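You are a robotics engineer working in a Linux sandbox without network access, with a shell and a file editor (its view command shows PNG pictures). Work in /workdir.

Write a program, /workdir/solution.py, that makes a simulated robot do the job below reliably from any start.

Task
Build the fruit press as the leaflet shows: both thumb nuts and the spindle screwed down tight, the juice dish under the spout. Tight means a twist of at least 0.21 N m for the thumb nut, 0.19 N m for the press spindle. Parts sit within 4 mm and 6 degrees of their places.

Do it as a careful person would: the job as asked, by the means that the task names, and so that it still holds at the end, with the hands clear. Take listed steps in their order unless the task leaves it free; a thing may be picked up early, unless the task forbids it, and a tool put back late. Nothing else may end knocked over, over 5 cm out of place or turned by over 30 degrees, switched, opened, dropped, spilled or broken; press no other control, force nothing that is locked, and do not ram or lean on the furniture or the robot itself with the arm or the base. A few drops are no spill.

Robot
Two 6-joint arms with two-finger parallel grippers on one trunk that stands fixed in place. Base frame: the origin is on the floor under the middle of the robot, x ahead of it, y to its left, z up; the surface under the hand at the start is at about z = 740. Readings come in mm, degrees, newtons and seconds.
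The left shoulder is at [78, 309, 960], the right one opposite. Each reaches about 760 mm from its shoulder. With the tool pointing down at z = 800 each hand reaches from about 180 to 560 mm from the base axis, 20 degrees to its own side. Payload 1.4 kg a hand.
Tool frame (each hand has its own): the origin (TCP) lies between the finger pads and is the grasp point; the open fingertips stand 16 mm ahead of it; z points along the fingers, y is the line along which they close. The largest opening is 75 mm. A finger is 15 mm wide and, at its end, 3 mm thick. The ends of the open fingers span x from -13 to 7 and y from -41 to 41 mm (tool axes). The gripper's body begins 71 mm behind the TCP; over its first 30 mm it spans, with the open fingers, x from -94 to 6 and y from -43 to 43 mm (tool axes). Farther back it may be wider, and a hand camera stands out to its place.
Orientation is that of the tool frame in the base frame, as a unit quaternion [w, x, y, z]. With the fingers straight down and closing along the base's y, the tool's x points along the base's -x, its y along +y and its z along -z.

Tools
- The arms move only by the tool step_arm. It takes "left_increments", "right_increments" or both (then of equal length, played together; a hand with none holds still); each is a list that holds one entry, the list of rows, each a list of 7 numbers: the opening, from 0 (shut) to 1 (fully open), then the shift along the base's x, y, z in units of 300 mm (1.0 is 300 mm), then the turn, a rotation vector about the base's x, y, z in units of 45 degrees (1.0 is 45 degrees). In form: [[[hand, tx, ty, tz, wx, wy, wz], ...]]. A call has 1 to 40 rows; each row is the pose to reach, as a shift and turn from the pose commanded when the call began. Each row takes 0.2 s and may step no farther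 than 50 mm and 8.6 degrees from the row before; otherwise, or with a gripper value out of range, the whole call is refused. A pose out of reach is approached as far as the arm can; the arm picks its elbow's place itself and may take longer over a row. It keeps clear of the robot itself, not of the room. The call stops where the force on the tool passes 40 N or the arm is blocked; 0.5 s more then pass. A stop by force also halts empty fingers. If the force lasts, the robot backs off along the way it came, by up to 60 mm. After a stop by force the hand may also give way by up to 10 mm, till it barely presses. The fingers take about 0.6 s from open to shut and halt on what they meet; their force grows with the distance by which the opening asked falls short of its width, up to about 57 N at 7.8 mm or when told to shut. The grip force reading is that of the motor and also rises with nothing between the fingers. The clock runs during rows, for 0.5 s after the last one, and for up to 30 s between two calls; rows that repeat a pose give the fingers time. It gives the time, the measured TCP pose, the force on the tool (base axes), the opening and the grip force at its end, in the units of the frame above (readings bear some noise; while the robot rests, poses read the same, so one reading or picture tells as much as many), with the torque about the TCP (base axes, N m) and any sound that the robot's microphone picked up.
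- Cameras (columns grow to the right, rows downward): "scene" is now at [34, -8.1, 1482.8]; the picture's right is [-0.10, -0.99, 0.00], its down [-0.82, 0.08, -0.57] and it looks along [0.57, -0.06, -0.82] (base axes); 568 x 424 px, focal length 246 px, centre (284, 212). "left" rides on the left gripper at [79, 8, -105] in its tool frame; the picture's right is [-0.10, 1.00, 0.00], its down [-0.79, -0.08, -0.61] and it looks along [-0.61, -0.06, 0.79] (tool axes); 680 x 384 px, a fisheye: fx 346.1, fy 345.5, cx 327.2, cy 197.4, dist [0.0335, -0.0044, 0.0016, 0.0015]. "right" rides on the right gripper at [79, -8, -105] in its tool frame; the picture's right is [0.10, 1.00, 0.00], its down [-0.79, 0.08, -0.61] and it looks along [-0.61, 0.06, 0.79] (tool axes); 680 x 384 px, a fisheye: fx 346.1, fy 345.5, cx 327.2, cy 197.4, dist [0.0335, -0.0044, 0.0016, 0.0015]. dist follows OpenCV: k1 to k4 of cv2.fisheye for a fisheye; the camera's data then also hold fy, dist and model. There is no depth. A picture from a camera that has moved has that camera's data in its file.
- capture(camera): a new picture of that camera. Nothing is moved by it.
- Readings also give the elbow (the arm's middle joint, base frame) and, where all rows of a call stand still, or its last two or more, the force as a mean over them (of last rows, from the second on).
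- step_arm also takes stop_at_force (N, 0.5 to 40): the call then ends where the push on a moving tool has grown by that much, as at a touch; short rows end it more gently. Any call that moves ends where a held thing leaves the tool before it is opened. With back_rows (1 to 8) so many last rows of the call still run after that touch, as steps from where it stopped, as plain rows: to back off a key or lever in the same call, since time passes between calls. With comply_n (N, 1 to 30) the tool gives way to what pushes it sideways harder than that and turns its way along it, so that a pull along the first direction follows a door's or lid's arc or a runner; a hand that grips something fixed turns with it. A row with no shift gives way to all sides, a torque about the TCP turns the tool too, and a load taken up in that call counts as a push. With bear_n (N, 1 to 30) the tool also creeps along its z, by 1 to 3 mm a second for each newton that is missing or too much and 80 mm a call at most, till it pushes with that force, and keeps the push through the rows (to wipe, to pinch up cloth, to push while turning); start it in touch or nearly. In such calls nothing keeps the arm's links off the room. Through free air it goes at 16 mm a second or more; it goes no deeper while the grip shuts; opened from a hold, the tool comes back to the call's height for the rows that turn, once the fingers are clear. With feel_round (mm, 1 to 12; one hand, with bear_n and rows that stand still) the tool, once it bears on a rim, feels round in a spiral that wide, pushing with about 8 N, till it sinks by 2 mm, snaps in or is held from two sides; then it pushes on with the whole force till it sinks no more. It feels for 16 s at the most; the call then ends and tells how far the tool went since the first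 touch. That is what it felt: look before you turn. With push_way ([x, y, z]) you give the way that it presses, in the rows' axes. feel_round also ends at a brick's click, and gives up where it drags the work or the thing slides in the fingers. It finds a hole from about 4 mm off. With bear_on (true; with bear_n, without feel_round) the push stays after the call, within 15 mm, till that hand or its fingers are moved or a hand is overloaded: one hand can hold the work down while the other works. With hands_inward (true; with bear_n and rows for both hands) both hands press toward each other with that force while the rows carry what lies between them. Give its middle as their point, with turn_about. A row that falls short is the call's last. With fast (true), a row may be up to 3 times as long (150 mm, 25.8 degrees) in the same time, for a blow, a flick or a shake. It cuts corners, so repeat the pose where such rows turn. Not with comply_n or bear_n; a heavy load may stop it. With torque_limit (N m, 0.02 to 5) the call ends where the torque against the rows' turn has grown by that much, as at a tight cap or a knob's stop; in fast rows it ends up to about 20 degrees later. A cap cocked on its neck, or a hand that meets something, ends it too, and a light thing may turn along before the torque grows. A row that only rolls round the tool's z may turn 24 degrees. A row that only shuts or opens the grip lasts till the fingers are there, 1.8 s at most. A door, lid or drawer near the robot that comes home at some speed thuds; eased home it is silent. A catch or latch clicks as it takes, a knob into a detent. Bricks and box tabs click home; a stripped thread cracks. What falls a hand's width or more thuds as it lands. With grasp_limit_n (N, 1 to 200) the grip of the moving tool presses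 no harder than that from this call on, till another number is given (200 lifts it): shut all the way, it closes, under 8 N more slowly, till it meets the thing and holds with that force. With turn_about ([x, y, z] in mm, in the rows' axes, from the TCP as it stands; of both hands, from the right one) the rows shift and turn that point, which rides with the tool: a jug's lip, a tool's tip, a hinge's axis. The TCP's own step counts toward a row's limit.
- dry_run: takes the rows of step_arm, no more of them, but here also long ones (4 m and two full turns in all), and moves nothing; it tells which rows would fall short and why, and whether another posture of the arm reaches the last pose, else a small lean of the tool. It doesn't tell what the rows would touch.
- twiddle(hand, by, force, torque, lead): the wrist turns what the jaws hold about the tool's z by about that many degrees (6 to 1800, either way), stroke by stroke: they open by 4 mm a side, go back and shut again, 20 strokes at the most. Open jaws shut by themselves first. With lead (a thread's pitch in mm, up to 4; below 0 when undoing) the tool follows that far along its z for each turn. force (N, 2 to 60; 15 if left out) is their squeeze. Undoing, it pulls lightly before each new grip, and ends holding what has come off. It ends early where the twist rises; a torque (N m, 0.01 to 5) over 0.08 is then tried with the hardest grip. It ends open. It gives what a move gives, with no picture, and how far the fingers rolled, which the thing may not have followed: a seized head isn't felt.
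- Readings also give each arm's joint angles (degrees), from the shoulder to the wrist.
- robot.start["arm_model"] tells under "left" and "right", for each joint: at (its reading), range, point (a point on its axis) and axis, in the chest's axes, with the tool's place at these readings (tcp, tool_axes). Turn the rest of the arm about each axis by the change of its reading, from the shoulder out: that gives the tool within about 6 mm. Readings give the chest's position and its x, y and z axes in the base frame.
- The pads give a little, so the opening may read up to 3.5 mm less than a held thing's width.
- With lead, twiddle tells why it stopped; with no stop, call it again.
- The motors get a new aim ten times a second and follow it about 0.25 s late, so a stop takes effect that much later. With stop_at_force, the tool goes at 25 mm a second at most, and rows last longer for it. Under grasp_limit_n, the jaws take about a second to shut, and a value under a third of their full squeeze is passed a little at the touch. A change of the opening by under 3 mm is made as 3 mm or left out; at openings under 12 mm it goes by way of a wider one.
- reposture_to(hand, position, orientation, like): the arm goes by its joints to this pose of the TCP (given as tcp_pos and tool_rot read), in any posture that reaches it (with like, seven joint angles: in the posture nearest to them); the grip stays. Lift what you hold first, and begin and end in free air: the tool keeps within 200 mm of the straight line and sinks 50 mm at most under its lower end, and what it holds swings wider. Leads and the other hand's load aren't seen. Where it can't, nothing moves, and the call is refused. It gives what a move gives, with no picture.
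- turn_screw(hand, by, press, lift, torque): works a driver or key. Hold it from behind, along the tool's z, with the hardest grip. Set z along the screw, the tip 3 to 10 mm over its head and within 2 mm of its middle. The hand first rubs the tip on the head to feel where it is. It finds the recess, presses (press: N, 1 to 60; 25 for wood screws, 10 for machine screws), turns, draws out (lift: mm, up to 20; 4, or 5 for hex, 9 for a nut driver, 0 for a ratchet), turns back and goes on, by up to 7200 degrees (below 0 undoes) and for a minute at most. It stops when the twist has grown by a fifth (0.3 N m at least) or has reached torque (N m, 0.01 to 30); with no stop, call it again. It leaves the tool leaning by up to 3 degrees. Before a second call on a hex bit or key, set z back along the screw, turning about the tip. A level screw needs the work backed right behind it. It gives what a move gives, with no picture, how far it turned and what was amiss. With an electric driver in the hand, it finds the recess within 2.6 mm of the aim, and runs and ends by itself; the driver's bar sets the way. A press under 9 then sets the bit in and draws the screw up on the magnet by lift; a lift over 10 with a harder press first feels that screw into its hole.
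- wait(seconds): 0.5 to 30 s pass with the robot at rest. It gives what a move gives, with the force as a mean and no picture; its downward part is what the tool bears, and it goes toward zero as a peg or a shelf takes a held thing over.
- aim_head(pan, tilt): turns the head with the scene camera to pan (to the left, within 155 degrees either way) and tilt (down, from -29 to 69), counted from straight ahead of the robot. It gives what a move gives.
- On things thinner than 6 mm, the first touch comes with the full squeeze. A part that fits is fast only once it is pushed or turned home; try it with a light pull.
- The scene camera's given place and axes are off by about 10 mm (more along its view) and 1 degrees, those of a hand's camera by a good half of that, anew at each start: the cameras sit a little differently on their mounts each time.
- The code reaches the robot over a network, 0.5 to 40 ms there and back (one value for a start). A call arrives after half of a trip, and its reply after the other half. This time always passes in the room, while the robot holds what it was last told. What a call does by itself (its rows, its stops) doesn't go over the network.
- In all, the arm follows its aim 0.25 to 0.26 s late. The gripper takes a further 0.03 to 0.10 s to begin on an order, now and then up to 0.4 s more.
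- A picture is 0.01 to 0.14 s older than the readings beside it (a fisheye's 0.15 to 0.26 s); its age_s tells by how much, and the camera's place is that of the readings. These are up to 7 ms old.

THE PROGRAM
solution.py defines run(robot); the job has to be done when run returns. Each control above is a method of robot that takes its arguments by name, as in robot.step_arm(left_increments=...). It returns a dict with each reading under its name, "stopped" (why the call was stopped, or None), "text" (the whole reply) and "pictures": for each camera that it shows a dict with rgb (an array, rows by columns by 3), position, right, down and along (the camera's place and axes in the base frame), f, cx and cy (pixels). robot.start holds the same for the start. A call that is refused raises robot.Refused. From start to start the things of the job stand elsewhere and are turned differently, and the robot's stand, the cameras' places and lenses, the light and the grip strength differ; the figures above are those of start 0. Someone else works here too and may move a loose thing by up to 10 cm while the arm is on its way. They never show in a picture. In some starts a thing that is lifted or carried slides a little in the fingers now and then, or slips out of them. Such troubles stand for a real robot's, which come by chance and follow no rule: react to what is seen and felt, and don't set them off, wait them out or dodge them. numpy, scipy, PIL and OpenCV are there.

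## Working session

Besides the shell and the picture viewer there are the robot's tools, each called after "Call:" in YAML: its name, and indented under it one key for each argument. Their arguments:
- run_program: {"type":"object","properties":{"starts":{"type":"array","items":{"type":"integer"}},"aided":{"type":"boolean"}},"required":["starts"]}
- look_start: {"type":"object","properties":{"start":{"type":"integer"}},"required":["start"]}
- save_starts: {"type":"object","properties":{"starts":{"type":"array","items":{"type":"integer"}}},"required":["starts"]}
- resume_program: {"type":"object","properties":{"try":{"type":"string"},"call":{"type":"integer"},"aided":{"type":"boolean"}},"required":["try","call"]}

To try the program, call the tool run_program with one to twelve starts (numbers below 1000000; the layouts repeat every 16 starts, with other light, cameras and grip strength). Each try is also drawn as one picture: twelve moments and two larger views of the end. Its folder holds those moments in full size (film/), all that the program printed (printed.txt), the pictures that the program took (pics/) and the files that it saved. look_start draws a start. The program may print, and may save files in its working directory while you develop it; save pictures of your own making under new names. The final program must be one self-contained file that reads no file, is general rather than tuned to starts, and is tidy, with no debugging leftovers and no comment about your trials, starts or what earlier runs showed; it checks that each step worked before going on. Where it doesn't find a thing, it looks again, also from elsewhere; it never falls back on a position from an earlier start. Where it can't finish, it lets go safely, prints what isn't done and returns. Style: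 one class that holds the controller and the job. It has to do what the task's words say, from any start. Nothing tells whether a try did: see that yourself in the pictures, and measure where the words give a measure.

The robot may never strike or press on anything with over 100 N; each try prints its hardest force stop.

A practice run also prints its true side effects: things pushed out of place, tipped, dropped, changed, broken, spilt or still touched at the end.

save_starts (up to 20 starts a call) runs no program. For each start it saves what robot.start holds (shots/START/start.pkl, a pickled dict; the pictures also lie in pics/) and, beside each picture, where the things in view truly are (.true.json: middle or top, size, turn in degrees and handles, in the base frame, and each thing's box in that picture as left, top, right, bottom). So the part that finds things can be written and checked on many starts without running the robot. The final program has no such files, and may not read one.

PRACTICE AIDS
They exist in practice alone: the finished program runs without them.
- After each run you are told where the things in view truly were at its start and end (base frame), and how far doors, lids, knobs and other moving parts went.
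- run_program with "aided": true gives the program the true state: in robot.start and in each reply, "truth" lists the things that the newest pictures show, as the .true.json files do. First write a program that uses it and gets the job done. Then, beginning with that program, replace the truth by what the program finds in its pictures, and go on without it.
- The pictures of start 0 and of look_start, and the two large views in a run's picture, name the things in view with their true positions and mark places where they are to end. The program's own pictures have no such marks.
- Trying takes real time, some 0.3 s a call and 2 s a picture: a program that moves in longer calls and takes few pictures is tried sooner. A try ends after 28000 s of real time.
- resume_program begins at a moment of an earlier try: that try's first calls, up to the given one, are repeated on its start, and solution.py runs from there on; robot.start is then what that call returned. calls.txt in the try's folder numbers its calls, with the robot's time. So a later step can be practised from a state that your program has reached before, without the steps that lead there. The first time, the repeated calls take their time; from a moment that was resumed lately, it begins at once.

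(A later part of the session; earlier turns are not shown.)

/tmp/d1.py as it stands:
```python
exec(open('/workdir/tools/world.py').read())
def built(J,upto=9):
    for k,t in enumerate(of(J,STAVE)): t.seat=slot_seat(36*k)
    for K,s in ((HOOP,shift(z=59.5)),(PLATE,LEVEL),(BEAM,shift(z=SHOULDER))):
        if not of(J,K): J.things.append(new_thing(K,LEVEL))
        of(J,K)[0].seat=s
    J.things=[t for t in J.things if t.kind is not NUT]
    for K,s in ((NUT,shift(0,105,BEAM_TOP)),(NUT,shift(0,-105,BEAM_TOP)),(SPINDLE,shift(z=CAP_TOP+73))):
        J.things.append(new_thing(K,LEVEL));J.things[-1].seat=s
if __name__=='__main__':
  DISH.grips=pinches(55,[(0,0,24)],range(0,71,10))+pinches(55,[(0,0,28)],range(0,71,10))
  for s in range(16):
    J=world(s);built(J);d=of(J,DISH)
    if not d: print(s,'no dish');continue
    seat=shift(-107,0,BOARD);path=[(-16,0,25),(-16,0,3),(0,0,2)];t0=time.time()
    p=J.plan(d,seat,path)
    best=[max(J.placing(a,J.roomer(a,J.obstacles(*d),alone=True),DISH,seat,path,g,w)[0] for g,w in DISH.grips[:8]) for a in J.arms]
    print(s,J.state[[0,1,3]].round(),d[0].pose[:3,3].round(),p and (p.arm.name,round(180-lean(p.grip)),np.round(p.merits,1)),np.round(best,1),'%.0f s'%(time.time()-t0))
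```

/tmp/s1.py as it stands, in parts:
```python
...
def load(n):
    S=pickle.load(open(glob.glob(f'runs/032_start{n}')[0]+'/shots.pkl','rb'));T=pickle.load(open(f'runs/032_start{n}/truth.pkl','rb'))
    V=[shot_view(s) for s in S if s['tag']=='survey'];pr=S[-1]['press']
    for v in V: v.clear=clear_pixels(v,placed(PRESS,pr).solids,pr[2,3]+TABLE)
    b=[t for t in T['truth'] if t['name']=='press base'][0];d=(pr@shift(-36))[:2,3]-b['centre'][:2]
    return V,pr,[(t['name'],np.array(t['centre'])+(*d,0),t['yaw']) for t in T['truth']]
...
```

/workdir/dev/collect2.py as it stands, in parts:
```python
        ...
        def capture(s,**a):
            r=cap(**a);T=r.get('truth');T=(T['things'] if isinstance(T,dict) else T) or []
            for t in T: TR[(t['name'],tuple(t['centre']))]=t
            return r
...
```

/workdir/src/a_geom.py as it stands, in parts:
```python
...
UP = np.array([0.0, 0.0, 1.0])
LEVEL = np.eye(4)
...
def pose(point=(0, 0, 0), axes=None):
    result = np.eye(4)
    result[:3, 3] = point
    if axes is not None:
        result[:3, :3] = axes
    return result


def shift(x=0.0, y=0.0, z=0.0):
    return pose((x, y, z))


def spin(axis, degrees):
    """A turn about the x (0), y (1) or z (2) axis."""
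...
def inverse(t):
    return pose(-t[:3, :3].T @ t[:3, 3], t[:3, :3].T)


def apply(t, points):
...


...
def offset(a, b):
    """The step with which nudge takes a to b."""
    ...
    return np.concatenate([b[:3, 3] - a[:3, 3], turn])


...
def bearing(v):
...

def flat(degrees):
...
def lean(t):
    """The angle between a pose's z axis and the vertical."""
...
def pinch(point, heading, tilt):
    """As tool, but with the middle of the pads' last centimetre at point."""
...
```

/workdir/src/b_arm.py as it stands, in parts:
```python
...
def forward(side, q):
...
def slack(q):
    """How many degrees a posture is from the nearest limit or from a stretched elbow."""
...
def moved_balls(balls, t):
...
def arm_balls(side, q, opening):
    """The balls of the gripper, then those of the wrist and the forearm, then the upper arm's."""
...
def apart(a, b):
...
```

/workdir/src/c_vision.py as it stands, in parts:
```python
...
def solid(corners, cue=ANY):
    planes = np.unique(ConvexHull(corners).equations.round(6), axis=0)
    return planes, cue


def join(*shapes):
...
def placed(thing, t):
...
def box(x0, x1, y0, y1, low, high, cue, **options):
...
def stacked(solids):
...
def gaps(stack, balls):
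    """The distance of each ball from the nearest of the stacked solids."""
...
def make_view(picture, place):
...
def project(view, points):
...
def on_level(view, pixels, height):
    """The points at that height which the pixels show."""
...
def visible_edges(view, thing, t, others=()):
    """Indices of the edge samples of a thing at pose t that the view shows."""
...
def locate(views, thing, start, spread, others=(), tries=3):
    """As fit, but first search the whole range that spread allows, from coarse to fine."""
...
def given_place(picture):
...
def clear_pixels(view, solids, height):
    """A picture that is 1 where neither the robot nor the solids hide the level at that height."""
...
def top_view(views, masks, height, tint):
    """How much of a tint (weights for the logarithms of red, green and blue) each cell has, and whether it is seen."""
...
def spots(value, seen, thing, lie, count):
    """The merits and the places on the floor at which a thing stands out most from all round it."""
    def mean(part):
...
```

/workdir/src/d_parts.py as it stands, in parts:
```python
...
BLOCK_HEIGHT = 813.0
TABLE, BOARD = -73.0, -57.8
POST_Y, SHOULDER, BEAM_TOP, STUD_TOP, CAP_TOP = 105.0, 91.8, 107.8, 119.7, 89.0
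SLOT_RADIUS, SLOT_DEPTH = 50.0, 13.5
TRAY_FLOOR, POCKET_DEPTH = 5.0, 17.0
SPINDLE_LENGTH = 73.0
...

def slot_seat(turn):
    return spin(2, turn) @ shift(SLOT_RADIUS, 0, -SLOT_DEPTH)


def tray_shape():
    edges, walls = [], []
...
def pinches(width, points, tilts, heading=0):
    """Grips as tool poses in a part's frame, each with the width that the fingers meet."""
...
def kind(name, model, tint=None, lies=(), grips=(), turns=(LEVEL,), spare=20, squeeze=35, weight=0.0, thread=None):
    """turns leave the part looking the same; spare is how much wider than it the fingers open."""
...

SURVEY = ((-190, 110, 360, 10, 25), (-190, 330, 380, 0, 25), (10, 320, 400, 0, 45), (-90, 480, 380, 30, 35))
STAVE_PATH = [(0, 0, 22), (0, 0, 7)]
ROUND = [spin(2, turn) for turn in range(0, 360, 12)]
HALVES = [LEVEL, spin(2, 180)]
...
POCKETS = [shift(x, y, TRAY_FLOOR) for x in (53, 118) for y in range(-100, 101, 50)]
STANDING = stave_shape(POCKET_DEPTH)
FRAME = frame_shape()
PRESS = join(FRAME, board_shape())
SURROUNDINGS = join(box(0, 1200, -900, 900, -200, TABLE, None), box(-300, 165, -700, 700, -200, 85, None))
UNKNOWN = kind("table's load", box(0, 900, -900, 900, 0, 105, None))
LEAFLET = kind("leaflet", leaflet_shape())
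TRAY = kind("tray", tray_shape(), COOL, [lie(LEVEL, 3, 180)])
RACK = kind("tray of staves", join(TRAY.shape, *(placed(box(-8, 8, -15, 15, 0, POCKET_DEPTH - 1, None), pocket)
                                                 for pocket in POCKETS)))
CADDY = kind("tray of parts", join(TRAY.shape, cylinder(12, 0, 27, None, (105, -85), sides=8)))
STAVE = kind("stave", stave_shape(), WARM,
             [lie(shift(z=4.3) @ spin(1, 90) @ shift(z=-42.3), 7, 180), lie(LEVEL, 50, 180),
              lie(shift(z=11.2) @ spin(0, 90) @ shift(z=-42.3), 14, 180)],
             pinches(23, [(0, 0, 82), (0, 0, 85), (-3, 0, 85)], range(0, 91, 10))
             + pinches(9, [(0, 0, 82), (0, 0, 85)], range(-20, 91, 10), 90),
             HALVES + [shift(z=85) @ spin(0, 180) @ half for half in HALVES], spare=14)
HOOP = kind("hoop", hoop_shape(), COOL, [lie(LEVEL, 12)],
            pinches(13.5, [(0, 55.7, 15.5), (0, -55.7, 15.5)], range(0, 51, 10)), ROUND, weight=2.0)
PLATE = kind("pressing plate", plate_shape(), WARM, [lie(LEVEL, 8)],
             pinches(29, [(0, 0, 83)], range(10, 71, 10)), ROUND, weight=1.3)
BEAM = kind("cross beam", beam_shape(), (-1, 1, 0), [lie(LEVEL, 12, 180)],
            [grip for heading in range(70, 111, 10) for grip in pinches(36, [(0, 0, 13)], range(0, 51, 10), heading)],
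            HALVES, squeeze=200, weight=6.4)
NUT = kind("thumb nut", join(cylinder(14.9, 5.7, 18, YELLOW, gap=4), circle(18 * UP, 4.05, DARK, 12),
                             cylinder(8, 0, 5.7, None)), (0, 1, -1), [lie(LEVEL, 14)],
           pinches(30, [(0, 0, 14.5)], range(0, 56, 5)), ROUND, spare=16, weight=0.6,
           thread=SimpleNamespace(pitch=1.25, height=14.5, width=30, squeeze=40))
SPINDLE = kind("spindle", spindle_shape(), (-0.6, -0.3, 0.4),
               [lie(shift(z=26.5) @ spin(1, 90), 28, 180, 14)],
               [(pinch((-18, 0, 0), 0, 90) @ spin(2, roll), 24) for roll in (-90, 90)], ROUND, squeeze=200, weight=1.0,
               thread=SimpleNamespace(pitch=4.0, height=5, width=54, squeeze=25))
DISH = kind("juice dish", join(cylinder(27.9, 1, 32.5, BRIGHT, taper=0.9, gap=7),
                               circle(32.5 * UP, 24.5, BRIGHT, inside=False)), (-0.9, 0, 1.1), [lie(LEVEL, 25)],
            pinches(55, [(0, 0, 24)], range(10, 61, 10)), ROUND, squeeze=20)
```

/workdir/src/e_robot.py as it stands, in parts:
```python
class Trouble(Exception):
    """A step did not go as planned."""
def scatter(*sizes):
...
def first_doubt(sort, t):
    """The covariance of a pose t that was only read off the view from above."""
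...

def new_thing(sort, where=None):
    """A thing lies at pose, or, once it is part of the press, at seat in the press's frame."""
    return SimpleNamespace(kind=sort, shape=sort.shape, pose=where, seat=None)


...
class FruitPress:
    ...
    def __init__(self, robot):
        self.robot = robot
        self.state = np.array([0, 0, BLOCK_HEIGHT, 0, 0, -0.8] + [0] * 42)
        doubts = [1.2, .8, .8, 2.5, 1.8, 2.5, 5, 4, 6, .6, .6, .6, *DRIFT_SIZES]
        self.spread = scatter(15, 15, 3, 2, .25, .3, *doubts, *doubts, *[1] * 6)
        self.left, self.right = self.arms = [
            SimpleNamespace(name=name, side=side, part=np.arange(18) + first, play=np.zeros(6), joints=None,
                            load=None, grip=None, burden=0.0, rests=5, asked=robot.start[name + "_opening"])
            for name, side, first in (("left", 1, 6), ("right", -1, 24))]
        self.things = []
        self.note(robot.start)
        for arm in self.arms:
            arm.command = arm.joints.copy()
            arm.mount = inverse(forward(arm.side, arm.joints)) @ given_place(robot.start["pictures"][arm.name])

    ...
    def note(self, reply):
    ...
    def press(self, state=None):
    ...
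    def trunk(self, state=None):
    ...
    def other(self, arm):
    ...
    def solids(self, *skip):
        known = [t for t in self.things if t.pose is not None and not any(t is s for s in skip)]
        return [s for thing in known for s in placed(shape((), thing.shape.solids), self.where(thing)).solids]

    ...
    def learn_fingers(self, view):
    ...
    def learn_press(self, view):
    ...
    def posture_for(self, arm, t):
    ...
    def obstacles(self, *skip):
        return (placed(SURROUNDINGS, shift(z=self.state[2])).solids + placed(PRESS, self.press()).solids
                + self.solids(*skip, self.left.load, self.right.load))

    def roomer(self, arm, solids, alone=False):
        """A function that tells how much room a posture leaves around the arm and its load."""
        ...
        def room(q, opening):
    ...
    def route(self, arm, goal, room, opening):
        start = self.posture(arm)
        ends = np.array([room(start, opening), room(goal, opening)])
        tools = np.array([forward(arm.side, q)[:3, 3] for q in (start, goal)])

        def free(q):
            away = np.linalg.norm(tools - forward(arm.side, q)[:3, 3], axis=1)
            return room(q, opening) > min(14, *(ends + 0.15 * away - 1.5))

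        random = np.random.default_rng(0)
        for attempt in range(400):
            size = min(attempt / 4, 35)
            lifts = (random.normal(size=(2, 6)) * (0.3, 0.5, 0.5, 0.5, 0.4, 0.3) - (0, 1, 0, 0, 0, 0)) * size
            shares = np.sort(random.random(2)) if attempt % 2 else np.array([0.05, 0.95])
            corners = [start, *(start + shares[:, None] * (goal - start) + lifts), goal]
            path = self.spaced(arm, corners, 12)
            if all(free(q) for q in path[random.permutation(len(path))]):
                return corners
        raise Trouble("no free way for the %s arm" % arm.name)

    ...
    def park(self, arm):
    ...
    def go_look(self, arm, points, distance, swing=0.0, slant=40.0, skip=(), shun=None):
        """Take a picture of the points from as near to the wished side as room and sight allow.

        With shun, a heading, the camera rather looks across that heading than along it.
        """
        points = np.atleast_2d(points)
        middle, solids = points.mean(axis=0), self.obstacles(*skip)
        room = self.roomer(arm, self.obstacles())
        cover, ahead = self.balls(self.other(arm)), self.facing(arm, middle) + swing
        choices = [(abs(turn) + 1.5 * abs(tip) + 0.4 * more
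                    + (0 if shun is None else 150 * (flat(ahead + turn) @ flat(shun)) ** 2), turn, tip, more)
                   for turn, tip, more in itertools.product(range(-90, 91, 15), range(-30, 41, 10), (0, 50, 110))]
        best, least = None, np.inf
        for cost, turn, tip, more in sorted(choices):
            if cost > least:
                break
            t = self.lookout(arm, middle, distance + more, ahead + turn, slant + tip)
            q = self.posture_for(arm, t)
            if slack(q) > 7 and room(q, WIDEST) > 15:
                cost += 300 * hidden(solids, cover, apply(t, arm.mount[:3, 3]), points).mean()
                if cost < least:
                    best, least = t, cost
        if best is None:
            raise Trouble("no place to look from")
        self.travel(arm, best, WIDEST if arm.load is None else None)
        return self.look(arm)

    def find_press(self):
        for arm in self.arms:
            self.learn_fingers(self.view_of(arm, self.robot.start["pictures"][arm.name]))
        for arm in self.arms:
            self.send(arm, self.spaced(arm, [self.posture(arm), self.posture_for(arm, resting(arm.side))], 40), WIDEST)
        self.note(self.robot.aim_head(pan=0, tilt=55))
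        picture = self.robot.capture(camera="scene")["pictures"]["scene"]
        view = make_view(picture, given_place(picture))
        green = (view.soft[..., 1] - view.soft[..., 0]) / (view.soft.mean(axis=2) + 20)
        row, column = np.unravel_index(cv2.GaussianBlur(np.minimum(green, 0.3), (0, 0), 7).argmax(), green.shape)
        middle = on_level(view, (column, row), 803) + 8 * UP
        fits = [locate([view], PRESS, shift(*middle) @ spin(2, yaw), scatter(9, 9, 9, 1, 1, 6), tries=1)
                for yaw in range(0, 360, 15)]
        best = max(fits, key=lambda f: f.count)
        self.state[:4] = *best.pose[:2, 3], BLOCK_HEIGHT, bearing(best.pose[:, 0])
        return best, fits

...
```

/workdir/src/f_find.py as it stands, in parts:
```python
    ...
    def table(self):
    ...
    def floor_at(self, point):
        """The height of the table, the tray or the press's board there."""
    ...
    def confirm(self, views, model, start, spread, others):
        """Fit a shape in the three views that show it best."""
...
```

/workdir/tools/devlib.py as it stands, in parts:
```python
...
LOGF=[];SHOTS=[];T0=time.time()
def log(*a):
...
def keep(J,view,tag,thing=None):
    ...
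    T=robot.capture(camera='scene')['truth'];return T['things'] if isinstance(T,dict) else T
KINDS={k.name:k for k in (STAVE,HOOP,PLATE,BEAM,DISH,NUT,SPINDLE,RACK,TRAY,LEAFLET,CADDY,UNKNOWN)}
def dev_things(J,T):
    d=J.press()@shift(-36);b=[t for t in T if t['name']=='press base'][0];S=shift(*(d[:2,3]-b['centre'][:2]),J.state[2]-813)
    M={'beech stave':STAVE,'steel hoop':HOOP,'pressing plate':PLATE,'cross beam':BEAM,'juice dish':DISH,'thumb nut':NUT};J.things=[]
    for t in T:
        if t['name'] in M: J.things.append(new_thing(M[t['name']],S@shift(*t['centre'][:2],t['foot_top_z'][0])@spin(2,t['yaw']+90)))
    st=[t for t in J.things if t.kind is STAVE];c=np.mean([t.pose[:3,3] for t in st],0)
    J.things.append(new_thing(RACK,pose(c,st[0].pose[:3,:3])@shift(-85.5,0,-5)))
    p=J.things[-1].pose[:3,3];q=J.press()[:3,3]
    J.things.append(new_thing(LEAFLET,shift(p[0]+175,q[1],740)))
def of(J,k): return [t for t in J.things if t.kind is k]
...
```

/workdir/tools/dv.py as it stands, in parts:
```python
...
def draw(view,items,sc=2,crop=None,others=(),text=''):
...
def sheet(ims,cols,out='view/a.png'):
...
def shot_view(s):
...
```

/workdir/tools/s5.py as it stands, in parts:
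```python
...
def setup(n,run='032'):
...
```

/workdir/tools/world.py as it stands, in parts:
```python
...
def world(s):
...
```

```bash
cd /workdir; sed -i 's/  DISH.grips=pinches(55,\[(0,0,24)\],range(0,71,10))+pinches(55,\[(0,0,28)\],range(0,71,10))/  DISH.grips=pinches(5,[(0,26,29),(0,-26,29)],range(0,41,10))/; s/DISH.grips\[:8\]/DISH.grips/' /tmp/d1.py; python /tmp/d1.py
```

```text
0 [516. -47.   1.] [409. 438. 740.] None [-0.5 -0.4] 1 s
1 [523. -38.  -4.] [409. 362. 745.] None [-0.1 -0. ] 1 s
2 [543.  19.  -2.] [374. 419. 745.] None [-0.  -0.6] 1 s
3 [456. -43.  -7.] [287. 345. 745.] None [-0.2 -0.1] 1 s
4 [443. -85.   6.] [345. 283. 745.] None [-0.2 -0.5] 1 s
5 [ 438. -129.  -91.] [309. 275. 745.] None [-0.2 -0.8] 1 s
6 [503.  28.  84.] [347. 426. 745.] None [-1.2 -0.3] 1 s
7 [469. -40.   0.] [379. 369. 745.] None [-0.1 -0.3] 1 s
8 [513.   2.  -2.] [356. 480. 740.] None [-0.1 -0.8] 1 s
9 [487. -31.   3.] [406. 438. 740.] None [-0.4 -0.3] 1 s
10 [485.   4.  -6.] [426. 397. 745.] None [-0.6 -0.3] 1 s
11 [518. -35.   0.] [443. 345. 745.] None [-0.3 -0.1] 1 s
12 [507.   7.   4.] [441. 383. 745.] None [-0.1 -0. ] 1 s
13 [482. -26.   2.] [380. 329. 745.] None [-0.1 -0.6] 1 s
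14 [522.  14.   5.] [445. 487. 740.] None [-0. -1.] 1 s
15 [470. -40.  -1.] [307. 370. 745.] None [-0.6 -0.3] 1 s
```

```bash
cd /workdir; cat > /tmp/d2.py <<'E'
exec(open('/tmp/d1.py').read().split("if __name__")[0])
for s in (4,0):
  J=world(s);built(J);d=of(J,DISH);a=J.left;room=J.roomer(a,J.obstacles(*d),alone=True)
  for name,pt,w in (('outer',(0,0,26),60),('rim+',(0,26,29),10),('rim-',(0,-26,29),10)):
    print(s,name)
    for tilt in (0,15,30,45,60):
        row=[]
        for h in range(-120,121,15):
            t=J.press()@shift(-107,0,BOARD)@spin(2,h)@pinch(pt,0,tilt);q=J.posture_for(a,t)
            row.append('   .' if slack(q)<3 else '%4.0f'%min(room(q,w),99))
        print('%2d'%tilt,''.join(row))
E
python /tmp/d2.py
```

```text
4 outer
 0  -28 -28 -28 -28 -28 -28 -28 -28 -28 -28 -29 -29   .   .   .   .   .
15  -28 -31 -33 -35 -35 -34 -32 -29 -25 -22 -22 -23   .   .   .   .   .
30  -43 -39 -33 -30 -29 -30 -30 -28 -28 -28 -27 -26   .   .   .   .   .
45  -38 -38 -36 -32 -28 -23 -16 -21 -15 -11 -13   .   .   .   .   .   .
60  -32 -19 -10  -6   2  -4  -4  -8  -8  -9   .   .   .   .   .   .   .
4 rim+
 0  -25   .   .   . -29 -28 -30 -32 -36 -35 -32 -29   .   .   .   .   .
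15  -35 -40 -38 -36 -36 -36 -38 -39 -33 -27 -20 -20   .   .   .   .   .
30  -44 -42 -32 -27 -26 -27 -30 -31 -25 -25 -27   .   .   .   .   .   .
45  -42 -44 -37 -32 -31 -29 -22 -19 -12  -8 -10   .   .   .   .   .   .
60  -39 -32 -18 -12  -3   0   3  -5  -7  -5   .   .   .   .   .   .   .
4 rim-
 0  -25 -25 -25 -25 -25   .   .   . -29 -28 -30 -32   .   .   .   .   .
15  -26 -27 -28 -28 -28 -27 -26 -25 -23 -21 -20 -22   .   .   .   .   .
30  -41 -35 -29 -27 -26 -28 -25 -25 -25 -25 -27   .   .   .   .   .   .
45  -31 -33 -32 -29 -26 -21 -16 -17 -11  -8   .   .   .   .   .   .   .
60  -28 -13  -6   1  -3  -4  -8  -7  -6 -10   .   .   .   .   .   .   .
0 outer
 0  -28 -28 -28   .   .   .   .   . -28 -35 -35 -35 -35   .   .   .   .
15  -29 -33 -36 -39 -39 -39 -39 -37 -35 -31 -27 -23 -23   .   .   .   .
30  -41 -45 -39 -33 -30 -29 -30 -32 -28 -28 -28 -29   .   .   .   .   .
45  -30 -29 -32 -31 -29 -26 -23 -15 -21 -15 -11 -13   .   .   .   .   .
60  -43 -38 -10  -6   2   7   9  13   4  -9 -10   .   .   .   .   .   .
0 rim+
 0    .   .   .   .   .   .   . -38 -40 -40 -38 -33 -29   .   .   .   .
15  -36 -42 -41 -38 -36 -36 -36 -38 -41 -37 -30 -23 -20   .   .   .   .
30  -46 -52 -44 -31 -27 -26 -27 -30 -33 -25 -25 -27   .   .   .   .   .
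45  -40 -33 -40 -37 -32 -31 -27 -23 -19 -12  -8 -10   .   .   .   .   .
60  -43 -44 -25 -11  -4   0   3   7   6  -4  -4   .   .   .   .   .   .
0 rim-
 0  -25 -25 -25 -25   .   .   .   .   .   .   . -38 -40   .   .   .   .
15  -28 -30 -32 -33 -33 -34 -34 -33 -32 -31 -29 -27 -25   .   .   .   .
30  -35 -40 -35 -29 -27 -26 -28 -28 -25 -25 -25 -27   .   .   .   .   .
45  -24 -25 -28 -28 -27 -26 -21 -17 -17 -11  -8   .   .   .   .   .   .
60  -52 -15  -3   0   4   6   8  12  -3  -7 -11   .   .   .   .   .   .
```

```bash
cd /workdir; cat > /tmp/d3.py <<'E'
exec(open('/tmp/d1.py').read().split("if __name__")[0])
J=world(4);built(J);d=of(J,DISH);a=J.left;sol=J.obstacles(*d)
for tilt,h in ((0,-90),(0,-30),(30,-60),(45,-30),(45,0),(60,-30),(60,0)):
    t=J.press()@shift(-107,0,BOARD)@spin(2,h)@pinch((0,0,26),0,tilt);q=J.posture_for(a,t)
    hand,lower,upper=(moved_balls(b,J.trunk()) for b in arm_balls(1,q,60));B=np.vstack([hand,lower]);g=gaps(stacked(sol),B)-.15*B[:,3];k=g.argmin()
    print(tilt,h,'ball',k,'of',len(hand),'tool',apply(inverse(t),B[k,:3]).round(),'press',apply(inverse(J.press()),B[k,:3]).round(),'r',B[k,3],g[k].round(),'upper',apart(hand,upper).round())
E
python /tmp/d3.py
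```

```text
0 -90 ball 125 of 124 tool [ -53.    4. -200.] press [-103.  -53.  176.] r 42.0 -28.0 upper 139.0
0 -30 ball 125 of 124 tool [ -53.   -5. -200.] press [-64. -31. 176.] r 42.0 -28.0 upper 132.0
30 -60 ball 126 of 124 tool [-112.   -2. -166.] press [-104.   -9.  175.] r 42.0 -29.0 upper 228.0
45 -30 ball 126 of 124 tool [-103.  -33. -166.] press [-167.   -4.  164.] r 42.0 -16.0 upper 228.0
45 0 ball 124 of 124 tool [ -88.   21. -222.] press [-207.   21.  193.] r 45.0 -15.0 upper 222.0
60 -30 ball 125 of 124 tool [ -61.   13. -194.] press [-226.   84.  122.] r 42.0 -4.0 upper 219.0
60 0 ball 131 of 124 tool [-125.   49. -228.] press [-249.   49.  194.] r 40.0 -8.0 upper 231.0
```

```bash
cd /workdir; python - <<'E'
p='src/c_vision.py';s=open(p).read()
s=s.replace('''    planes = np.unique(ConvexHull(corners).equations.round(6), axis=0)
    return planes, cue''','''    """The planes of the corners' hull, and of its bounding box, which keeps the distance from sharp edges true."""
    ways = np.vstack([np.eye(3), -np.eye(3)])
    bounds = np.column_stack([ways, -(np.asarray(corners) @ ways.T).max(axis=0)])
    return np.unique(np.vstack([ConvexHull(corners).equations, bounds]).round(6) + 0.0, axis=0), cue''')
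open(p,'w').write(s)
E
python /tmp/d2.py | head -18;  sed -i 's/  DISH.grips=pinches(5,\[(0,26,29),(0,-26,29)\],range(0,41,10))/  DISH.grips=pinches(55,[(0,0,25)],range(0,71,5))/' /tmp/d1.py; python /tmp/d1.py
```

```text
4 outer
 0   -2  -7  -7 -10 -19 -21 -26 -26 -26 -27 -29 -29   .   .   .   .   .
15   -6  -9  -7 -10 -19 -19 -17 -17 -17 -17 -17 -19   .   .   .   .   .
30  -29 -15 -11 -17 -17 -17 -17  -8  -3  -8 -17 -17   .   .   .   .   .
45  -38 -27 -13 -14 -10  -1   6   6   3   9   6   .   .   .   .   .   .
60  -32 -19 -10  -6   2  -4  -4  -8  -5   4   .   .   .   .   .   .   .
4 rim+
 0  -11   .   .   . -29 -23 -24 -30 -36 -35 -31 -18   .   .   .   .   .
15  -14 -14 -19 -25 -24 -19 -19 -18 -18 -15 -14  -9   .   .   .   .   .
30  -44 -42 -29 -21 -17 -17 -17  -7  -6  -2  -2   .   .   .   .   .   .
45  -42 -35 -22 -12 -10  -1   2   5   1   0  11   .   .   .   .   .   .
60  -39 -32 -15  -6  -1   0   3  -5  -7  -5   .   .   .   .   .   .   .
4 rim-
 0   17  16  16  15   5   .   .   . -29 -23 -24 -29   .   .   .   .   .
15   13  16  16  12   5  -9 -14 -15 -18 -18 -19 -19   .   .   .   .   .
30   -5  12  15  12   8   2  -2  -2  -6  -7 -17   .   .   .   .   .   .
45  -30   1  15  16  16  17   8   2   6   5   .   .   .   .   .   .   .
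60  -28   6   7   8  -3  -4  -8  -7  -2   7   .   .   .   .   .   .   .
0 [516. -47.   1.] [409. 438. 740.] ('left', 40, array([7, 7])) [7 7] 2 s
1 [523. -38.  -4.] [409. 362. 745.] ('left', 40, array([7, 7])) [7 7] 2 s
2 [543.  19.  -2.] [374. 419. 745.] ('left', 40, array([7, 7])) [7 7] 2 s
3 [456. -43.  -7.] [287. 345. 745.] ('left', 40, array([4.5, 7. ])) [7 7] 2 s
4 [443. -85.   6.] [345. 283. 745.] ('left', 50, array([6.9, 7. ])) [7.  4.2] 2 s
5 [ 438. -129.  -91.] [309. 275. 745.] ('left', 0, array([7, 7])) [7 7] 2 s
6 [503.  28.  84.] [347. 426. 745.] ('left', 60, array([3.7, 1.7])) [1.7 7. ] 1 s
7 [469. -40.   0.] [379. 369. 745.] ('left', 40, array([7, 7])) [7 7] 2 s
8 [513.   2.  -2.] [356. 480. 740.] ('left', 40, array([7, 7])) [7 7] 2 s
9 [487. -31.   3.] [406. 438. 740.] ('left', 40, array([7, 7])) [7 7] 2 s
10 [485.   4.  -6.] [426. 397. 745.] ('left', 40, array([7, 7])) [7 7] 2 s
11 [518. -35.   0.] [443. 345. 745.] ('left', 40, array([7, 7])) [7 7] 2 s
12 [507.   7.   4.] [441. 383. 745.] ('left', 40, array([7, 7])) [7 7] 2 s
13 [482. -26.   2.] [380. 329. 745.] ('left', 40, array([7, 7])) [7 7] 2 s
14 [522.  14.   5.] [445. 487. 740.] ('left', 40, array([7, 7])) [7 7] 2 s
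15 [470. -40.  -1.] [307. 370. 745.] ('left', 35, array([7. , 6.8])) [7 7] 2 s
```

```bash
cd /workdir; cat > /tmp/n1.py <<'E'
exec(open('/workdir/tools/world.py').read())
S=pickle.load(open('runs/034_start4/shots.pkl','rb'));ims=[]
for k in (6,7,8,9):
    s=S[k];v=shot_view(s);cad=[p for n,p in s['things'] if n=='tray of parts'][0]
    nut=s['held'] if k>6 else [p for n,p in s['things'] if n=='thumb nut'][-1]
    if k==7: print(apply(inverse(cad),nut[:3,3]),'hand y in tray',(inverse(cad)@s['hand'])[:3,1:3].T)
    p=np.clip(project(v,nut[:3,3]),(100,100),(580,284));ims.append(draw(v,[(NUT.shape,nut),(TRAY.shape,cad)],2,(p[0]-100,p[1]-100,p[0]+100,p[1]+100)))
sheet(ims,4)
E
python /tmp/n1.py
```

```text
[ -37.98 -120.38   -0.86] hand y in tray [[-0.4   0.91  0.03]
 [ 0.29  0.16 -0.94]]
```

View /workdir/view/a.png

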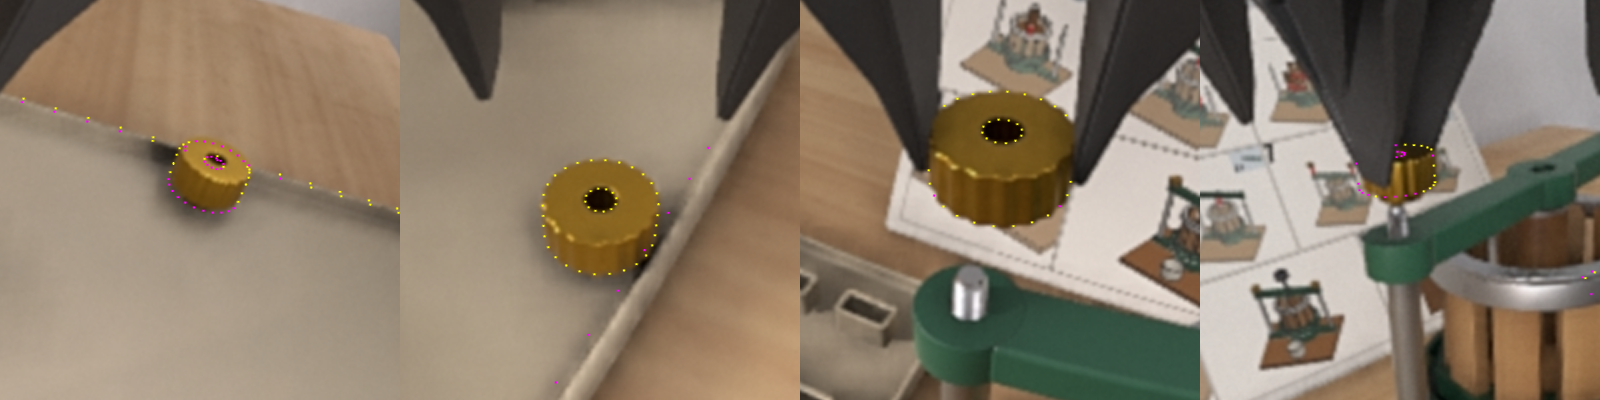

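```bash
cd /workdir; cat > /tmp/z1.py <<'E'
exec(open('/workdir/tools/s5.py').read().split("if __name__")[0])
S=pickle.load(open('runs/034_start4/shots.pkl','rb'));s=S[7];print('4 table',s['press'][2,3]-73,[(n[-5:],round(p[2,3],1)) for n,p in s['things'] if p[2,3]<790],s['held'][2,3])
for n in (19,21,22,24,27,31):
    J,V,T=setup(n);F=pickle.load(open(f'view/found{n}.pkl','rb'));J.things=[new_thing(KINDS[k],p) for k,p in F if p is not None and k!='spindle'];out=[]
    for t in J.things:
        if t.kind in (STAVE,LEAFLET): continue
        tray=t.kind is RACK or t.kind is CADDY
        fl=J.table() if tray else J.floor_at(t.pose[:3,3])
        f=J.confirm(V,TRAY.shape if tray else t.shape,t.pose,scatter(4,4,6,.5,.5,2),placed(PRESS,J.press()).solids+J.solids(t))
        out.append('%s %.1f'%(t.kind.name[-5:],f.pose[2,3]-fl))
    print(n,'%.1f'%J.table(),'|'.join(out))
E
sed -i 's/if t.kind in (STAVE,LEAFLET)/if t.kind is STAVE or t.kind is LEAFLET/' /tmp/z1.py; python /tmp/z1.py
```

```text
4 table 740.9193937885473 [(' dish', np.float64(747.4)), ('taves', np.float64(740.6)), ('aflet', np.float64(740.0)), ('parts', np.float64(743.3)), ('indle', np.float64(772.1))] 742.7267348899525
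19 742.1 parts 1.1|taves 1.0| beam -0.3|b nut -0.9|b nut -1.1|hoop -3.6|plate -2.9| dish 1.8
21 742.1 parts 1.4|taves 0.2| beam -1.5|b nut -2.2|b nut 0.6|hoop -3.1|plate -1.0| dish -2.2
22 740.3 parts 0.8|taves 2.3| beam -1.2|b nut -1.5|b nut -2.8|hoop -2.1|plate -1.4| dish -2.0
24 742.8 parts 0.4|taves 0.5| beam -2.4|b nut -4.2|b nut -7.8|hoop -2.0|plate -3.8| dish -3.2
27 740.8 parts 0.7|taves 4.2| beam -3.5|b nut -2.2|b nut -3.3|hoop 1.1|plate -2.9| dish -6.7
31 740.4 parts 2.1|taves 0.5| beam -1.5|b nut -5.9|b nut -5.6|hoop 0.7|plate -1.0| dish -5.1
```

```bash
cd /workdir; cp -r src /workdir/src_bak1; python - <<'E'
import re
def sub(p,a,b):
    s=open(p).read();assert a in s,(p,a[:60]);open(p,'w').write(s.replace(a,b))
P='src/d_parts.py'
sub(P,'''UNKNOWN = kind("table's load", box(0, 900, -900, 900, 0, 105, None))\n''','''UNSEEN = join(box(-400, 400, -900, 900, -73, 32, None), box(135, 350, -270, 270, -73, 240, None))\n''')
sub(P,'STAVE_PATH = [(0, 0, 22), (0, 0, 7)]\n','')
sub(P,'pinches(55, [(0, 0, 24)], range(10, 61, 10)), ROUND, squeeze=20)','''pinches(55, [(0, 0, 25)], range(0, 71, 5)), ROUND, squeeze=20)
PARTS = [STAVE] * 10 + [BEAM, NUT, NUT, HOOP, PLATE, SPINDLE, DISH]


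def berth(sort, seat, rim, marks, path):
    """Where a part belongs in the press's frame.

    It meets what receives it when it is rim over its seat; marks are its points to watch then.
    The path holds the ways from the seat by which the hand brings it; at the last it is let go.
    """
    return SimpleNamespace(kind=sort, seat=seat, rim=rim, marks=marks, path=np.array(path, float))


def slot_berth(turn):
    return berth(STAVE, spin(2, turn) @ shift(SLOT_RADIUS, 0, -SLOT_DEPTH), SLOT_DEPTH, np.outer((0, 15, 40), UP),
                 np.outer((22, 7), UP))


FIRST_STAVES = [slot_berth(turn) for turn in (72, 108, 252, 288)]
OTHER_STAVES = [slot_berth(turn) for turn in (0, 36, 144, 180, 216, 324)]
LATER_PARTS = [
    berth(HOOP, shift(z=59.5), 12, [63 * flat(turn) + 15 * UP for turn in range(0, 360, 45)], np.outer((22, 7), UP)),
    berth(PLATE, LEVEL, 74, [40 * UP] + [44 * flat(turn) + 10 * UP for turn in range(0, 360, 90)],
          np.outer((83, 40, 0), UP)),
    berth(BEAM, shift(z=SHOULDER), 28, [(0, y, z) for y in (-POST_Y, POST_Y) for z in (-4, 17)], np.outer((36, 0), UP)),
    *(berth(NUT, shift(0, y, BEAM_TOP), STUD_TOP - BEAM_TOP, np.outer((0, 10, -8, -25), UP), np.outer((20, 7.5), UP))
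      for y in (-POST_Y, POST_Y)),
    berth(SPINDLE, shift(z=CAP_TOP + SPINDLE_LENGTH), BEAM_TOP - CAP_TOP, np.outer((-20, -60, -73, -82), UP),
          np.outer((27, 14.7), UP)),
    berth(DISH, shift(-107, 0, BOARD), 0, [28 * flat(turn) + 32 * UP for turn in range(0, 360, 90)],
          [(-18, 0, 25), (-18, 0, 3), (0, 0, 2)])]''')
sub(P,'''def slot_seat(turn):
    return spin(2, turn) @ shift(SLOT_RADIUS, 0, -SLOT_DEPTH)


''','')
P='src/e_robot.py'
sub(P,"        self.things = []\n","        self.things, self.unseen = [], []\n")
sub(P,"load=None, grip=None, burden=0.0,","load=None, grip=None, width=0.0, burden=0.0,")
sub(P,"known = [t for t in self.things if t.pose is not None and not any(t is s for s in skip)]","known = [t for t in self.things if not any(t is s for s in skip)]")
sub(P,"def new_thing(sort, where=None):","def new_thing(sort, where):")
sub(P,"+ self.solids(*skip, self.left.load, self.right.load))","+ self.solids(*skip, self.left.load, self.right.load) + self.unseen)")
sub(P,"middle, solids = points.mean(axis=0), self.obstacles(*skip)","middle = points.mean(axis=0)\n        solids = placed(PRESS, self.press()).solids + self.solids(*skip, self.left.load, self.right.load)")
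sub(P,'''        def free(q):
            away = np.linalg.norm(tools - forward(arm.side, q)[:3, 3], axis=1)
            return room(q, opening) > min(14, *(ends + 0.15 * away - 1.5))
''','''        def free(q, high):
            here = forward(arm.side, q)[:3, 3]
            away = np.linalg.norm(tools - here, axis=1)
            return (here[2] > min(high, *(tools[:, 2] + 0.4 * away - 15))
                    and room(q, opening) > min(14, *(ends + 0.15 * away - 1.5)))
''')
sub(P,"if all(free(q) for q in","high = self.state[2] + 110 * (attempt < 200) - 60\n            if all(free(q, high) for q in")
s=open(P).read();i=s.index("    def find_press(self):");open(P,'w').write(s[:i].rstrip('\n')+'\n')

open('src/f_find.py','w').write('''    # -- finding the press ------------------------------------------------------------------------
    def spot_press(self, pan):
        """The fit of the press at the greenest place that the head sees."""
        self.note(self.robot.aim_head(pan=pan, tilt=55))
        time.sleep(0.3)
        picture = self.robot.capture(camera="scene")["pictures"]["scene"]
        view = make_view(picture, given_place(picture))
        green = (view.soft[..., 1] - view.soft[..., 0]) / (view.soft.mean(axis=2) + 20)
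        row, column = np.unravel_index(cv2.GaussianBlur(np.minimum(green, 0.3), (0, 0), 7).argmax(), green.shape)
        middle = on_level(view, (column, row), BLOCK_HEIGHT - 10) + 8 * UP
        return max((locate([view], PRESS, shift(*middle) @ spin(2, yaw), scatter(9, 9, 9, 1, 1, 6), tries=1)
                    for yaw in range(0, 360, 15)), key=lambda f: f.count)

    def calibrate(self, arm, settled):
        """Learn the arm's errors from views of the press; tells in how many it was found."""
        found = 0
        for swing, slant, distance in CALIBRATION:
            view = self.go_look(arm, self.press()[:3, 3] + 3 * UP, distance, swing * arm.side, slant)
            self.learn_fingers(view)
            if not settled and not found:
                ways = [locate([view], PRESS, self.press() @ half, scatter(16, 16, 12, 2, 2, 3)) for half in HALVES]
                self.state[3] += 180 * (ways[1].count > ways[0].count)
                log("halves", [(f.share, f.count) for f in ways])
            found += self.learn_press(view)
            log("cal", arm.name, self.last_fit.share, self.last_fit.count)
        self.park(arm)
        return found

    def find_press(self):
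        """Find the press with the head, then measure it and the arms with the hands' cameras."""
        for pan in (0, 20, -20):
            spot = self.spot_press(pan)
            log("spot", spot.share, spot.count, spot.pose[:3, 3], bearing(spot.pose[:, 0]))
            if spot.share < 0.35:
                continue
            self.state[[0, 1, 3]] = *spot.pose[:2, 3], bearing(spot.pose[:, 0])
            self.spread[[0, 1, 3], [0, 1, 3]] += 15 ** 2, 15 ** 2, 2 ** 2
            self.unseen = placed(UNSEEN, shift(*self.state[:3])).solids
            if self.calibrate(self.right, False) > 2 and self.calibrate(self.left, True) > 2:
                log("state", self.state[:6], self.state[6:42].reshape(-1, 6))
                return
        raise Trouble("the press is not to be seen")

    # -- finding the parts ------------------------------------------------------------------------
    def table(self):
        return self.state[2] + TABLE

    def all(self, *sorts):
        return [thing for thing in self.things if any(thing.kind is sort for sort in sorts)]

    def loose(self, sort):
        return [thing for thing in self.all(sort) if thing.seat is None]

    def forget(self, thing):
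        self.things = [other for other in self.things if other is not thing]

    def trays(self):
        return self.all(TRAY, RACK, CADDY)

    def floor_at(self, point):
        """The height of the table, the tray or the press's board there."""
        stack = stacked(placed(PRESS, self.press()).solids + [s for t in self.trays() for s in placed(TRAY.shape, t.pose).solids])
        levels = [self.table() + level for level in (BOARD - TABLE, TRAY_FLOOR)]
        return next((z for z in levels if gaps(stack, np.array([[*point[:2], z - 1, 0]])) < 0), self.table())

    def confirm(self, views, model, start, spread, others):
        """Fit a shape in the three views that show it best."""
        def worth(view):
            return len(visible_edges(view, model, start, others)) / np.linalg.norm(view.place[:3, 3] - start[:3, 3])
        return locate(sorted(views, key=worth)[:-4:-1], model, start, spread, others)

    def leads(self, sort, views):
        """The places where something with the tint and the size of a kind lies, each with its lie, likeliest first."""
        known = placed(FRAME, self.press()).solids + self.solids(*self.trays())
        masks, leads = [clear_pixels(view, known, self.table() + 4) for view in views], []
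        for way in sort.lies:
            value, seen = top_view(views, masks, self.table() + 3 + way.level, sort.tint)
            if sort is TRAY:
                value = np.clip(value, *np.percentile(value[seen > 0], (25, 85)))
            leads += [(merit, place, way) for merit, place in spots(value, seen, sort.shape, way, 4)]
        return [lead[1:] for lead in sorted(leads, key=lambda lead: -lead[0])]

    def hunt(self, sort, views):
        """Look through the views for a thing of a kind that is not known yet, and note it if it is there."""
        others, fits = placed(PRESS, self.press()).solids + self.solids(), []
        for place, way in self.leads(sort, views):
            if sort is TRAY and any(np.linalg.norm(place[:2, 3] - t.pose[:2, 3]) < 250 for t in self.trays()):
                continue
            place = shift(z=self.table() if sort is TRAY else self.floor_at(place[:3, 3])) @ place
            for turn in np.arange(way.guesses) * 360 / way.guesses:
                start = place @ spin(2, turn) @ way.pose
                fits.append((self.confirm(views, sort.shape, start, first_doubt(sort, start), others), way))
            if max(f.share for f, _ in fits if f.count > 20 or f is fits[0][0]) > 0.62:
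                break
        log("hunt", sort.name, " ".join("%.2f/%d" % (f.share, f.count) for f, _ in sorted(fits, key=lambda f: -f[0].share)[:4]))
        for best, way in sorted(fits, key=lambda pair: -pair[0].share):
            if best.share > 0.4 and best.count > 20:
                floor = self.table() if sort is TRAY else self.floor_at((best.pose @ inverse(way.pose))[:3, 3])
                best.pose[2, 3] = floor + way.pose[2, 3]
                self.things.append(new_thing(sort, best.pose))
                log("   at", best.pose[:3, 3], "lean", lean(best.pose))
                return True
        return False

    def survey(self, arm):
        """Pictures of the arm's side of the table."""
        self.park(self.other(arm))
        middle = np.append(self.state[:2], self.table())
        views = [self.go_look(arm, middle + (ahead, aside * arm.side, 0), distance, swing * arm.side, slant)
                 for ahead, aside, distance, swing, slant in SURVEY]
        for view in views: keep(self, view, "survey")
        return views

    def staves_in(self, tray, views):
        """The pose of a tray as its staves tell it, and the poses of the staves that stand in its pockets."""
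        others = placed(PRESS, self.press()).solids + self.solids(*self.trays())
        model = join(TRAY.shape, *(placed(STANDING, pocket) for pocket in POCKETS))
        rack = self.confirm(views, model, tray.pose, scatter(3, 3, 1, .2, .2, .7), others).pose
        rack[2, 3], staves = tray.pose[2, 3], []
        for pocket in POCKETS:
            beside = [s for other in POCKETS if other is not pocket for s in placed(STANDING, rack @ other).solids]
            found = self.confirm(views, STANDING, rack @ pocket, scatter(1, 1, .5, .7, .7, .5), others + beside)
            staves += [rack @ pocket] * int(found.share > 0.4 and found.count > 20)
            LOGF[-1] += " %.2f" % found.share
        return rack, staves

    def take_stock(self):
        """Find the leaflet, the trays and all the parts that are not in the press yet."""
        self.unseen = placed(UNSEEN, shift(*self.state[:3])).solids
        views = self.survey(self.right) + self.survey(self.left)
        self.stock_from(views)

    def stock_from(self, views):
        self.things = [thing for thing in self.things if thing.seat is not None]
        guess = shift(self.state[0] + 140, self.state[1], self.table())
        found = self.confirm(views, LEAFLET.shape, guess, scatter(15, 25, 1, .3, .7, 3), placed(PRESS, self.press()).solids)
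        log("leaflet", found.share, offset(guess, found.pose))
        self.things.append(new_thing(LEAFLET, found.pose if found.share > 0.6 else guess))
        if not (self.hunt(TRAY, views) and self.hunt(TRAY, views)):
            raise Trouble("a tray is not to be seen")
        trays = sorted(self.trays(), key=lambda tray: -tray.pose[1, 3])
        for tray in trays:
            tray.pose, tray.kind, tray.shape = tray.pose @ HALVES[int(tray.pose[0, 0] < 0)], CADDY, CADDY.shape
        log("pockets")
        rack, (place, staves) = max(((tray, self.staves_in(tray, views)) for tray in trays), key=lambda t: len(t[1][1]))
        rack.pose, rack.kind, rack.shape = place if staves else rack.pose, RACK, RACK.shape
        self.things += [new_thing(STAVE, stave) for stave in staves]
        for sort in PARTS[::-1]:
            if len(self.all(sort)) < sum(part is sort for part in PARTS):
                self.hunt(sort, views)
        self.unseen = []

    def seek(self, thing):
        """Find a thing again that is not where it was thought to be."""
        point = np.append(thing.pose[:2, 3], self.table())
        arm = self.left if point[1] > self.state[1] else self.right
        self.forget(thing)
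        self.park(self.other(arm))
        views = [self.go_look(arm, point, 330, swing, slant) for swing, slant in ((0, 20), (45, 35), (-45, 35))]
        for view in views: keep(self, view, "seek")
        if not self.hunt(thing.kind, views):
            self.take_stock()
''')
sub('src/d_parts.py','SURVEY = (','CALIBRATION = ((0, 45, 300), (-35, 35, 260), (35, 60, 240), (0, 65, 230), (25, 35, 260))\nSURVEY = (')
E
sed -i 's/,CADDY,UNKNOWN)/,CADDY)/' tools/devlib.py
cat > /tmp/t1.py <<'E'
exec(open('/workdir/tools/s5.py').read().split("if __name__")[0])
for n in eval(sys.argv[1]):
    t0=time.time();J,V,T=setup(n);LOGF.clear()
    try: J.stock_from(V)
    except Trouble as e: print(e)
    print('--',n,'t %.0f'%(time.time()-t0),'; '.join(l.replace('hunt ','')[:130] for l in LOGF if not l.startswith('   at')))
    print('   err',' '.join('%s:%.0f'%(k[-4:],min([999]+[np.linalg.norm(t.pose[:2,3]-c[:2]) for t in J.things if k.endswith(t.kind.name)])) for k,c,_ in T if k!='press base'))
E
python /tmp/t1.py "(19,21,22)" & python /tmp/t1.py "(24,27,31)"; wait
```

```text
-- 24 t 40 leaflet 0.88 [-11.29 -28.6   -3.2    0.24   0.5   -2.49]; tray 0.77/205; tray 0.67/180; pockets 0.82 0.82 0.90 0.75 0.57 0.81 0.79 0.89 0.94 0.86 0.03 0.03 0.02 0.27 0.21 0.00 0.01 0.03 0.06 0.12; juice dish 0.83/123; spindle 0.77/257 0.59/227 0.54/181 0.54/206; pressing plate 0.76/211; hoop 0.95/230; thumb nut 0.95/120; thumb nut 0.99/106; cross beam 0.81/224
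   err tave:0 tave:0 tave:0 tave:0 tave:1 tave:0 tave:0 tave:0 tave:0 tave:1 hoop:2 late:1 beam:1 dish:1  nut:1
-- 27 t 46 leaflet 0.80 [-8.48 -9.48 -1.56  0.01  0.43 -1.48]; tray 0.88/263; tray 0.47/127 0.11/32 0.06/14; pockets 0.66 0.66 0.51 0.66 0.68 0.76 0.69 0.59 0.62 0.66 0.03 0.02 0.03 0.30 0.21 0.02 0.02 0.01 0.16 0.19; juice dish 0.86/124 0.18/28; spindle 0.55/173 0.51/133 0.50/153 0.49/140; pressing plate 0.81/232; hoop 0.80/210; thumb nut 0.78/94; thumb nut 0.85/107; cross beam 0.81/232
   err tave:4 tave:3 tave:2 tave:2 tave:2 tave:3 tave:3 tave:3 tave:1 tave:1 hoop:3 late:1 beam:2 dish:4  nut:1
-- 31 t 40 leaflet 0.80 [-11.31  31.85  -1.71  -0.27   0.3   -0.05]; tray 0.81/220; tray 0.44/125 0.26/58 0.06/17; pockets 0.73 0.61 0.64 0.68 0.69 0.71 0.68 0.53 0.68 0.64 0.16 0.00 0.00 0.28 0.23 0.01 0.00 0.02 0.14 0.14; juice dish 0.71/102; spindle 0.63/189 0.43/116 0.43/152 0.40/108; pressing plate 0.88/226; hoop 0.91/231; thumb nut 0.93/114; thumb nut 0.97/122; cross beam 0.90/346
   err tave:5 tave:5 tave:5 tave:5 tave:4 tave:5 tave:5 tave:5 tave:5 tave:4 hoop:4 late:1 beam:2 dish:2  nut:2
-- 19 t 49 leaflet 0.87 [ 5.76  7.48 -2.56  0.07  0.68  1.35]; tray 0.67/189; tray 0.51/151 0.06/16; pockets 0.81 0.77 0.79 0.72 0.67 0.68 0.82 0.71 0.81 0.69 0.11 0.02 0.02 0.32 0.19 0.00 0.00 0.00 0.16 0.10; juice dish 0.78/106 0.21/35 0.15/21; spindle 0.56/163 0.55/156 0.54/164 0.50/149; pressing plate 0.80/170; hoop 0.91/234; thumb nut 0.87/86; thumb nut 0.87/109; cross beam 0.94/321
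   err tave:3 tave:3 tave:3 tave:3 tave:3 tave:3 tave:3 tave:3 tave:3 tave:3 hoop:2 late:4 beam:3 dish:5  nut:1
-- 21 t 42 leaflet 0.62 [  9.3  -36.34  -0.97   0.04   0.34  -0.69]; tray 0.86/230; tray 0.81/248; pockets 0.80 0.77 0.73 0.81 0.75 0.66 0.76 0.71 0.70 0.70 0.10 0.03 0.05 0.17 0.28 0.12 0.04 0.09 0.11 0.31; juice dish 0.91/127 0.26/45; spindle 0.61/191 0.48/182 0.46/143 0.45/150; pressing plate 0.80/227; hoop 0.82/205; thumb nut 0.81/102; thumb nut 0.76/64; cross beam 0.93/261
   err tave:5 tave:4 tave:3 tave:3 tave:2 tave:5 tave:4 tave:3 tave:2 tave:1 hoop:1 late:2 beam:3 dish:3  nut:5
-- 22 t 37 leaflet 0.75 [  4.1  -13.31  -2.04   0.4    0.64   1.81]; tray 0.87/252; tray 0.69/193; pockets 0.75 0.84 0.90 0.75 0.74 0.71 0.77 0.80 0.83 0.67 0.01 0.00 0.02 0.30 0.07 0.03 0.00 0.00 0.11 0.00; juice dish 0.90/131 0.26/41; spindle 0.90/325 0.88/315 0.69/235 0.69/232; pressing plate 0.82/258; hoop 1.00/239; thumb nut 0.86/108; thumb nut 0.87/73; cross beam 0.87/328
   err tave:11 tave:10 tave:9 tave:8 tave:8 tave:11 tave:9 tave:8 tave:7 tave:7 hoop:8 late:5 beam:7 dish:11  nut:7
```

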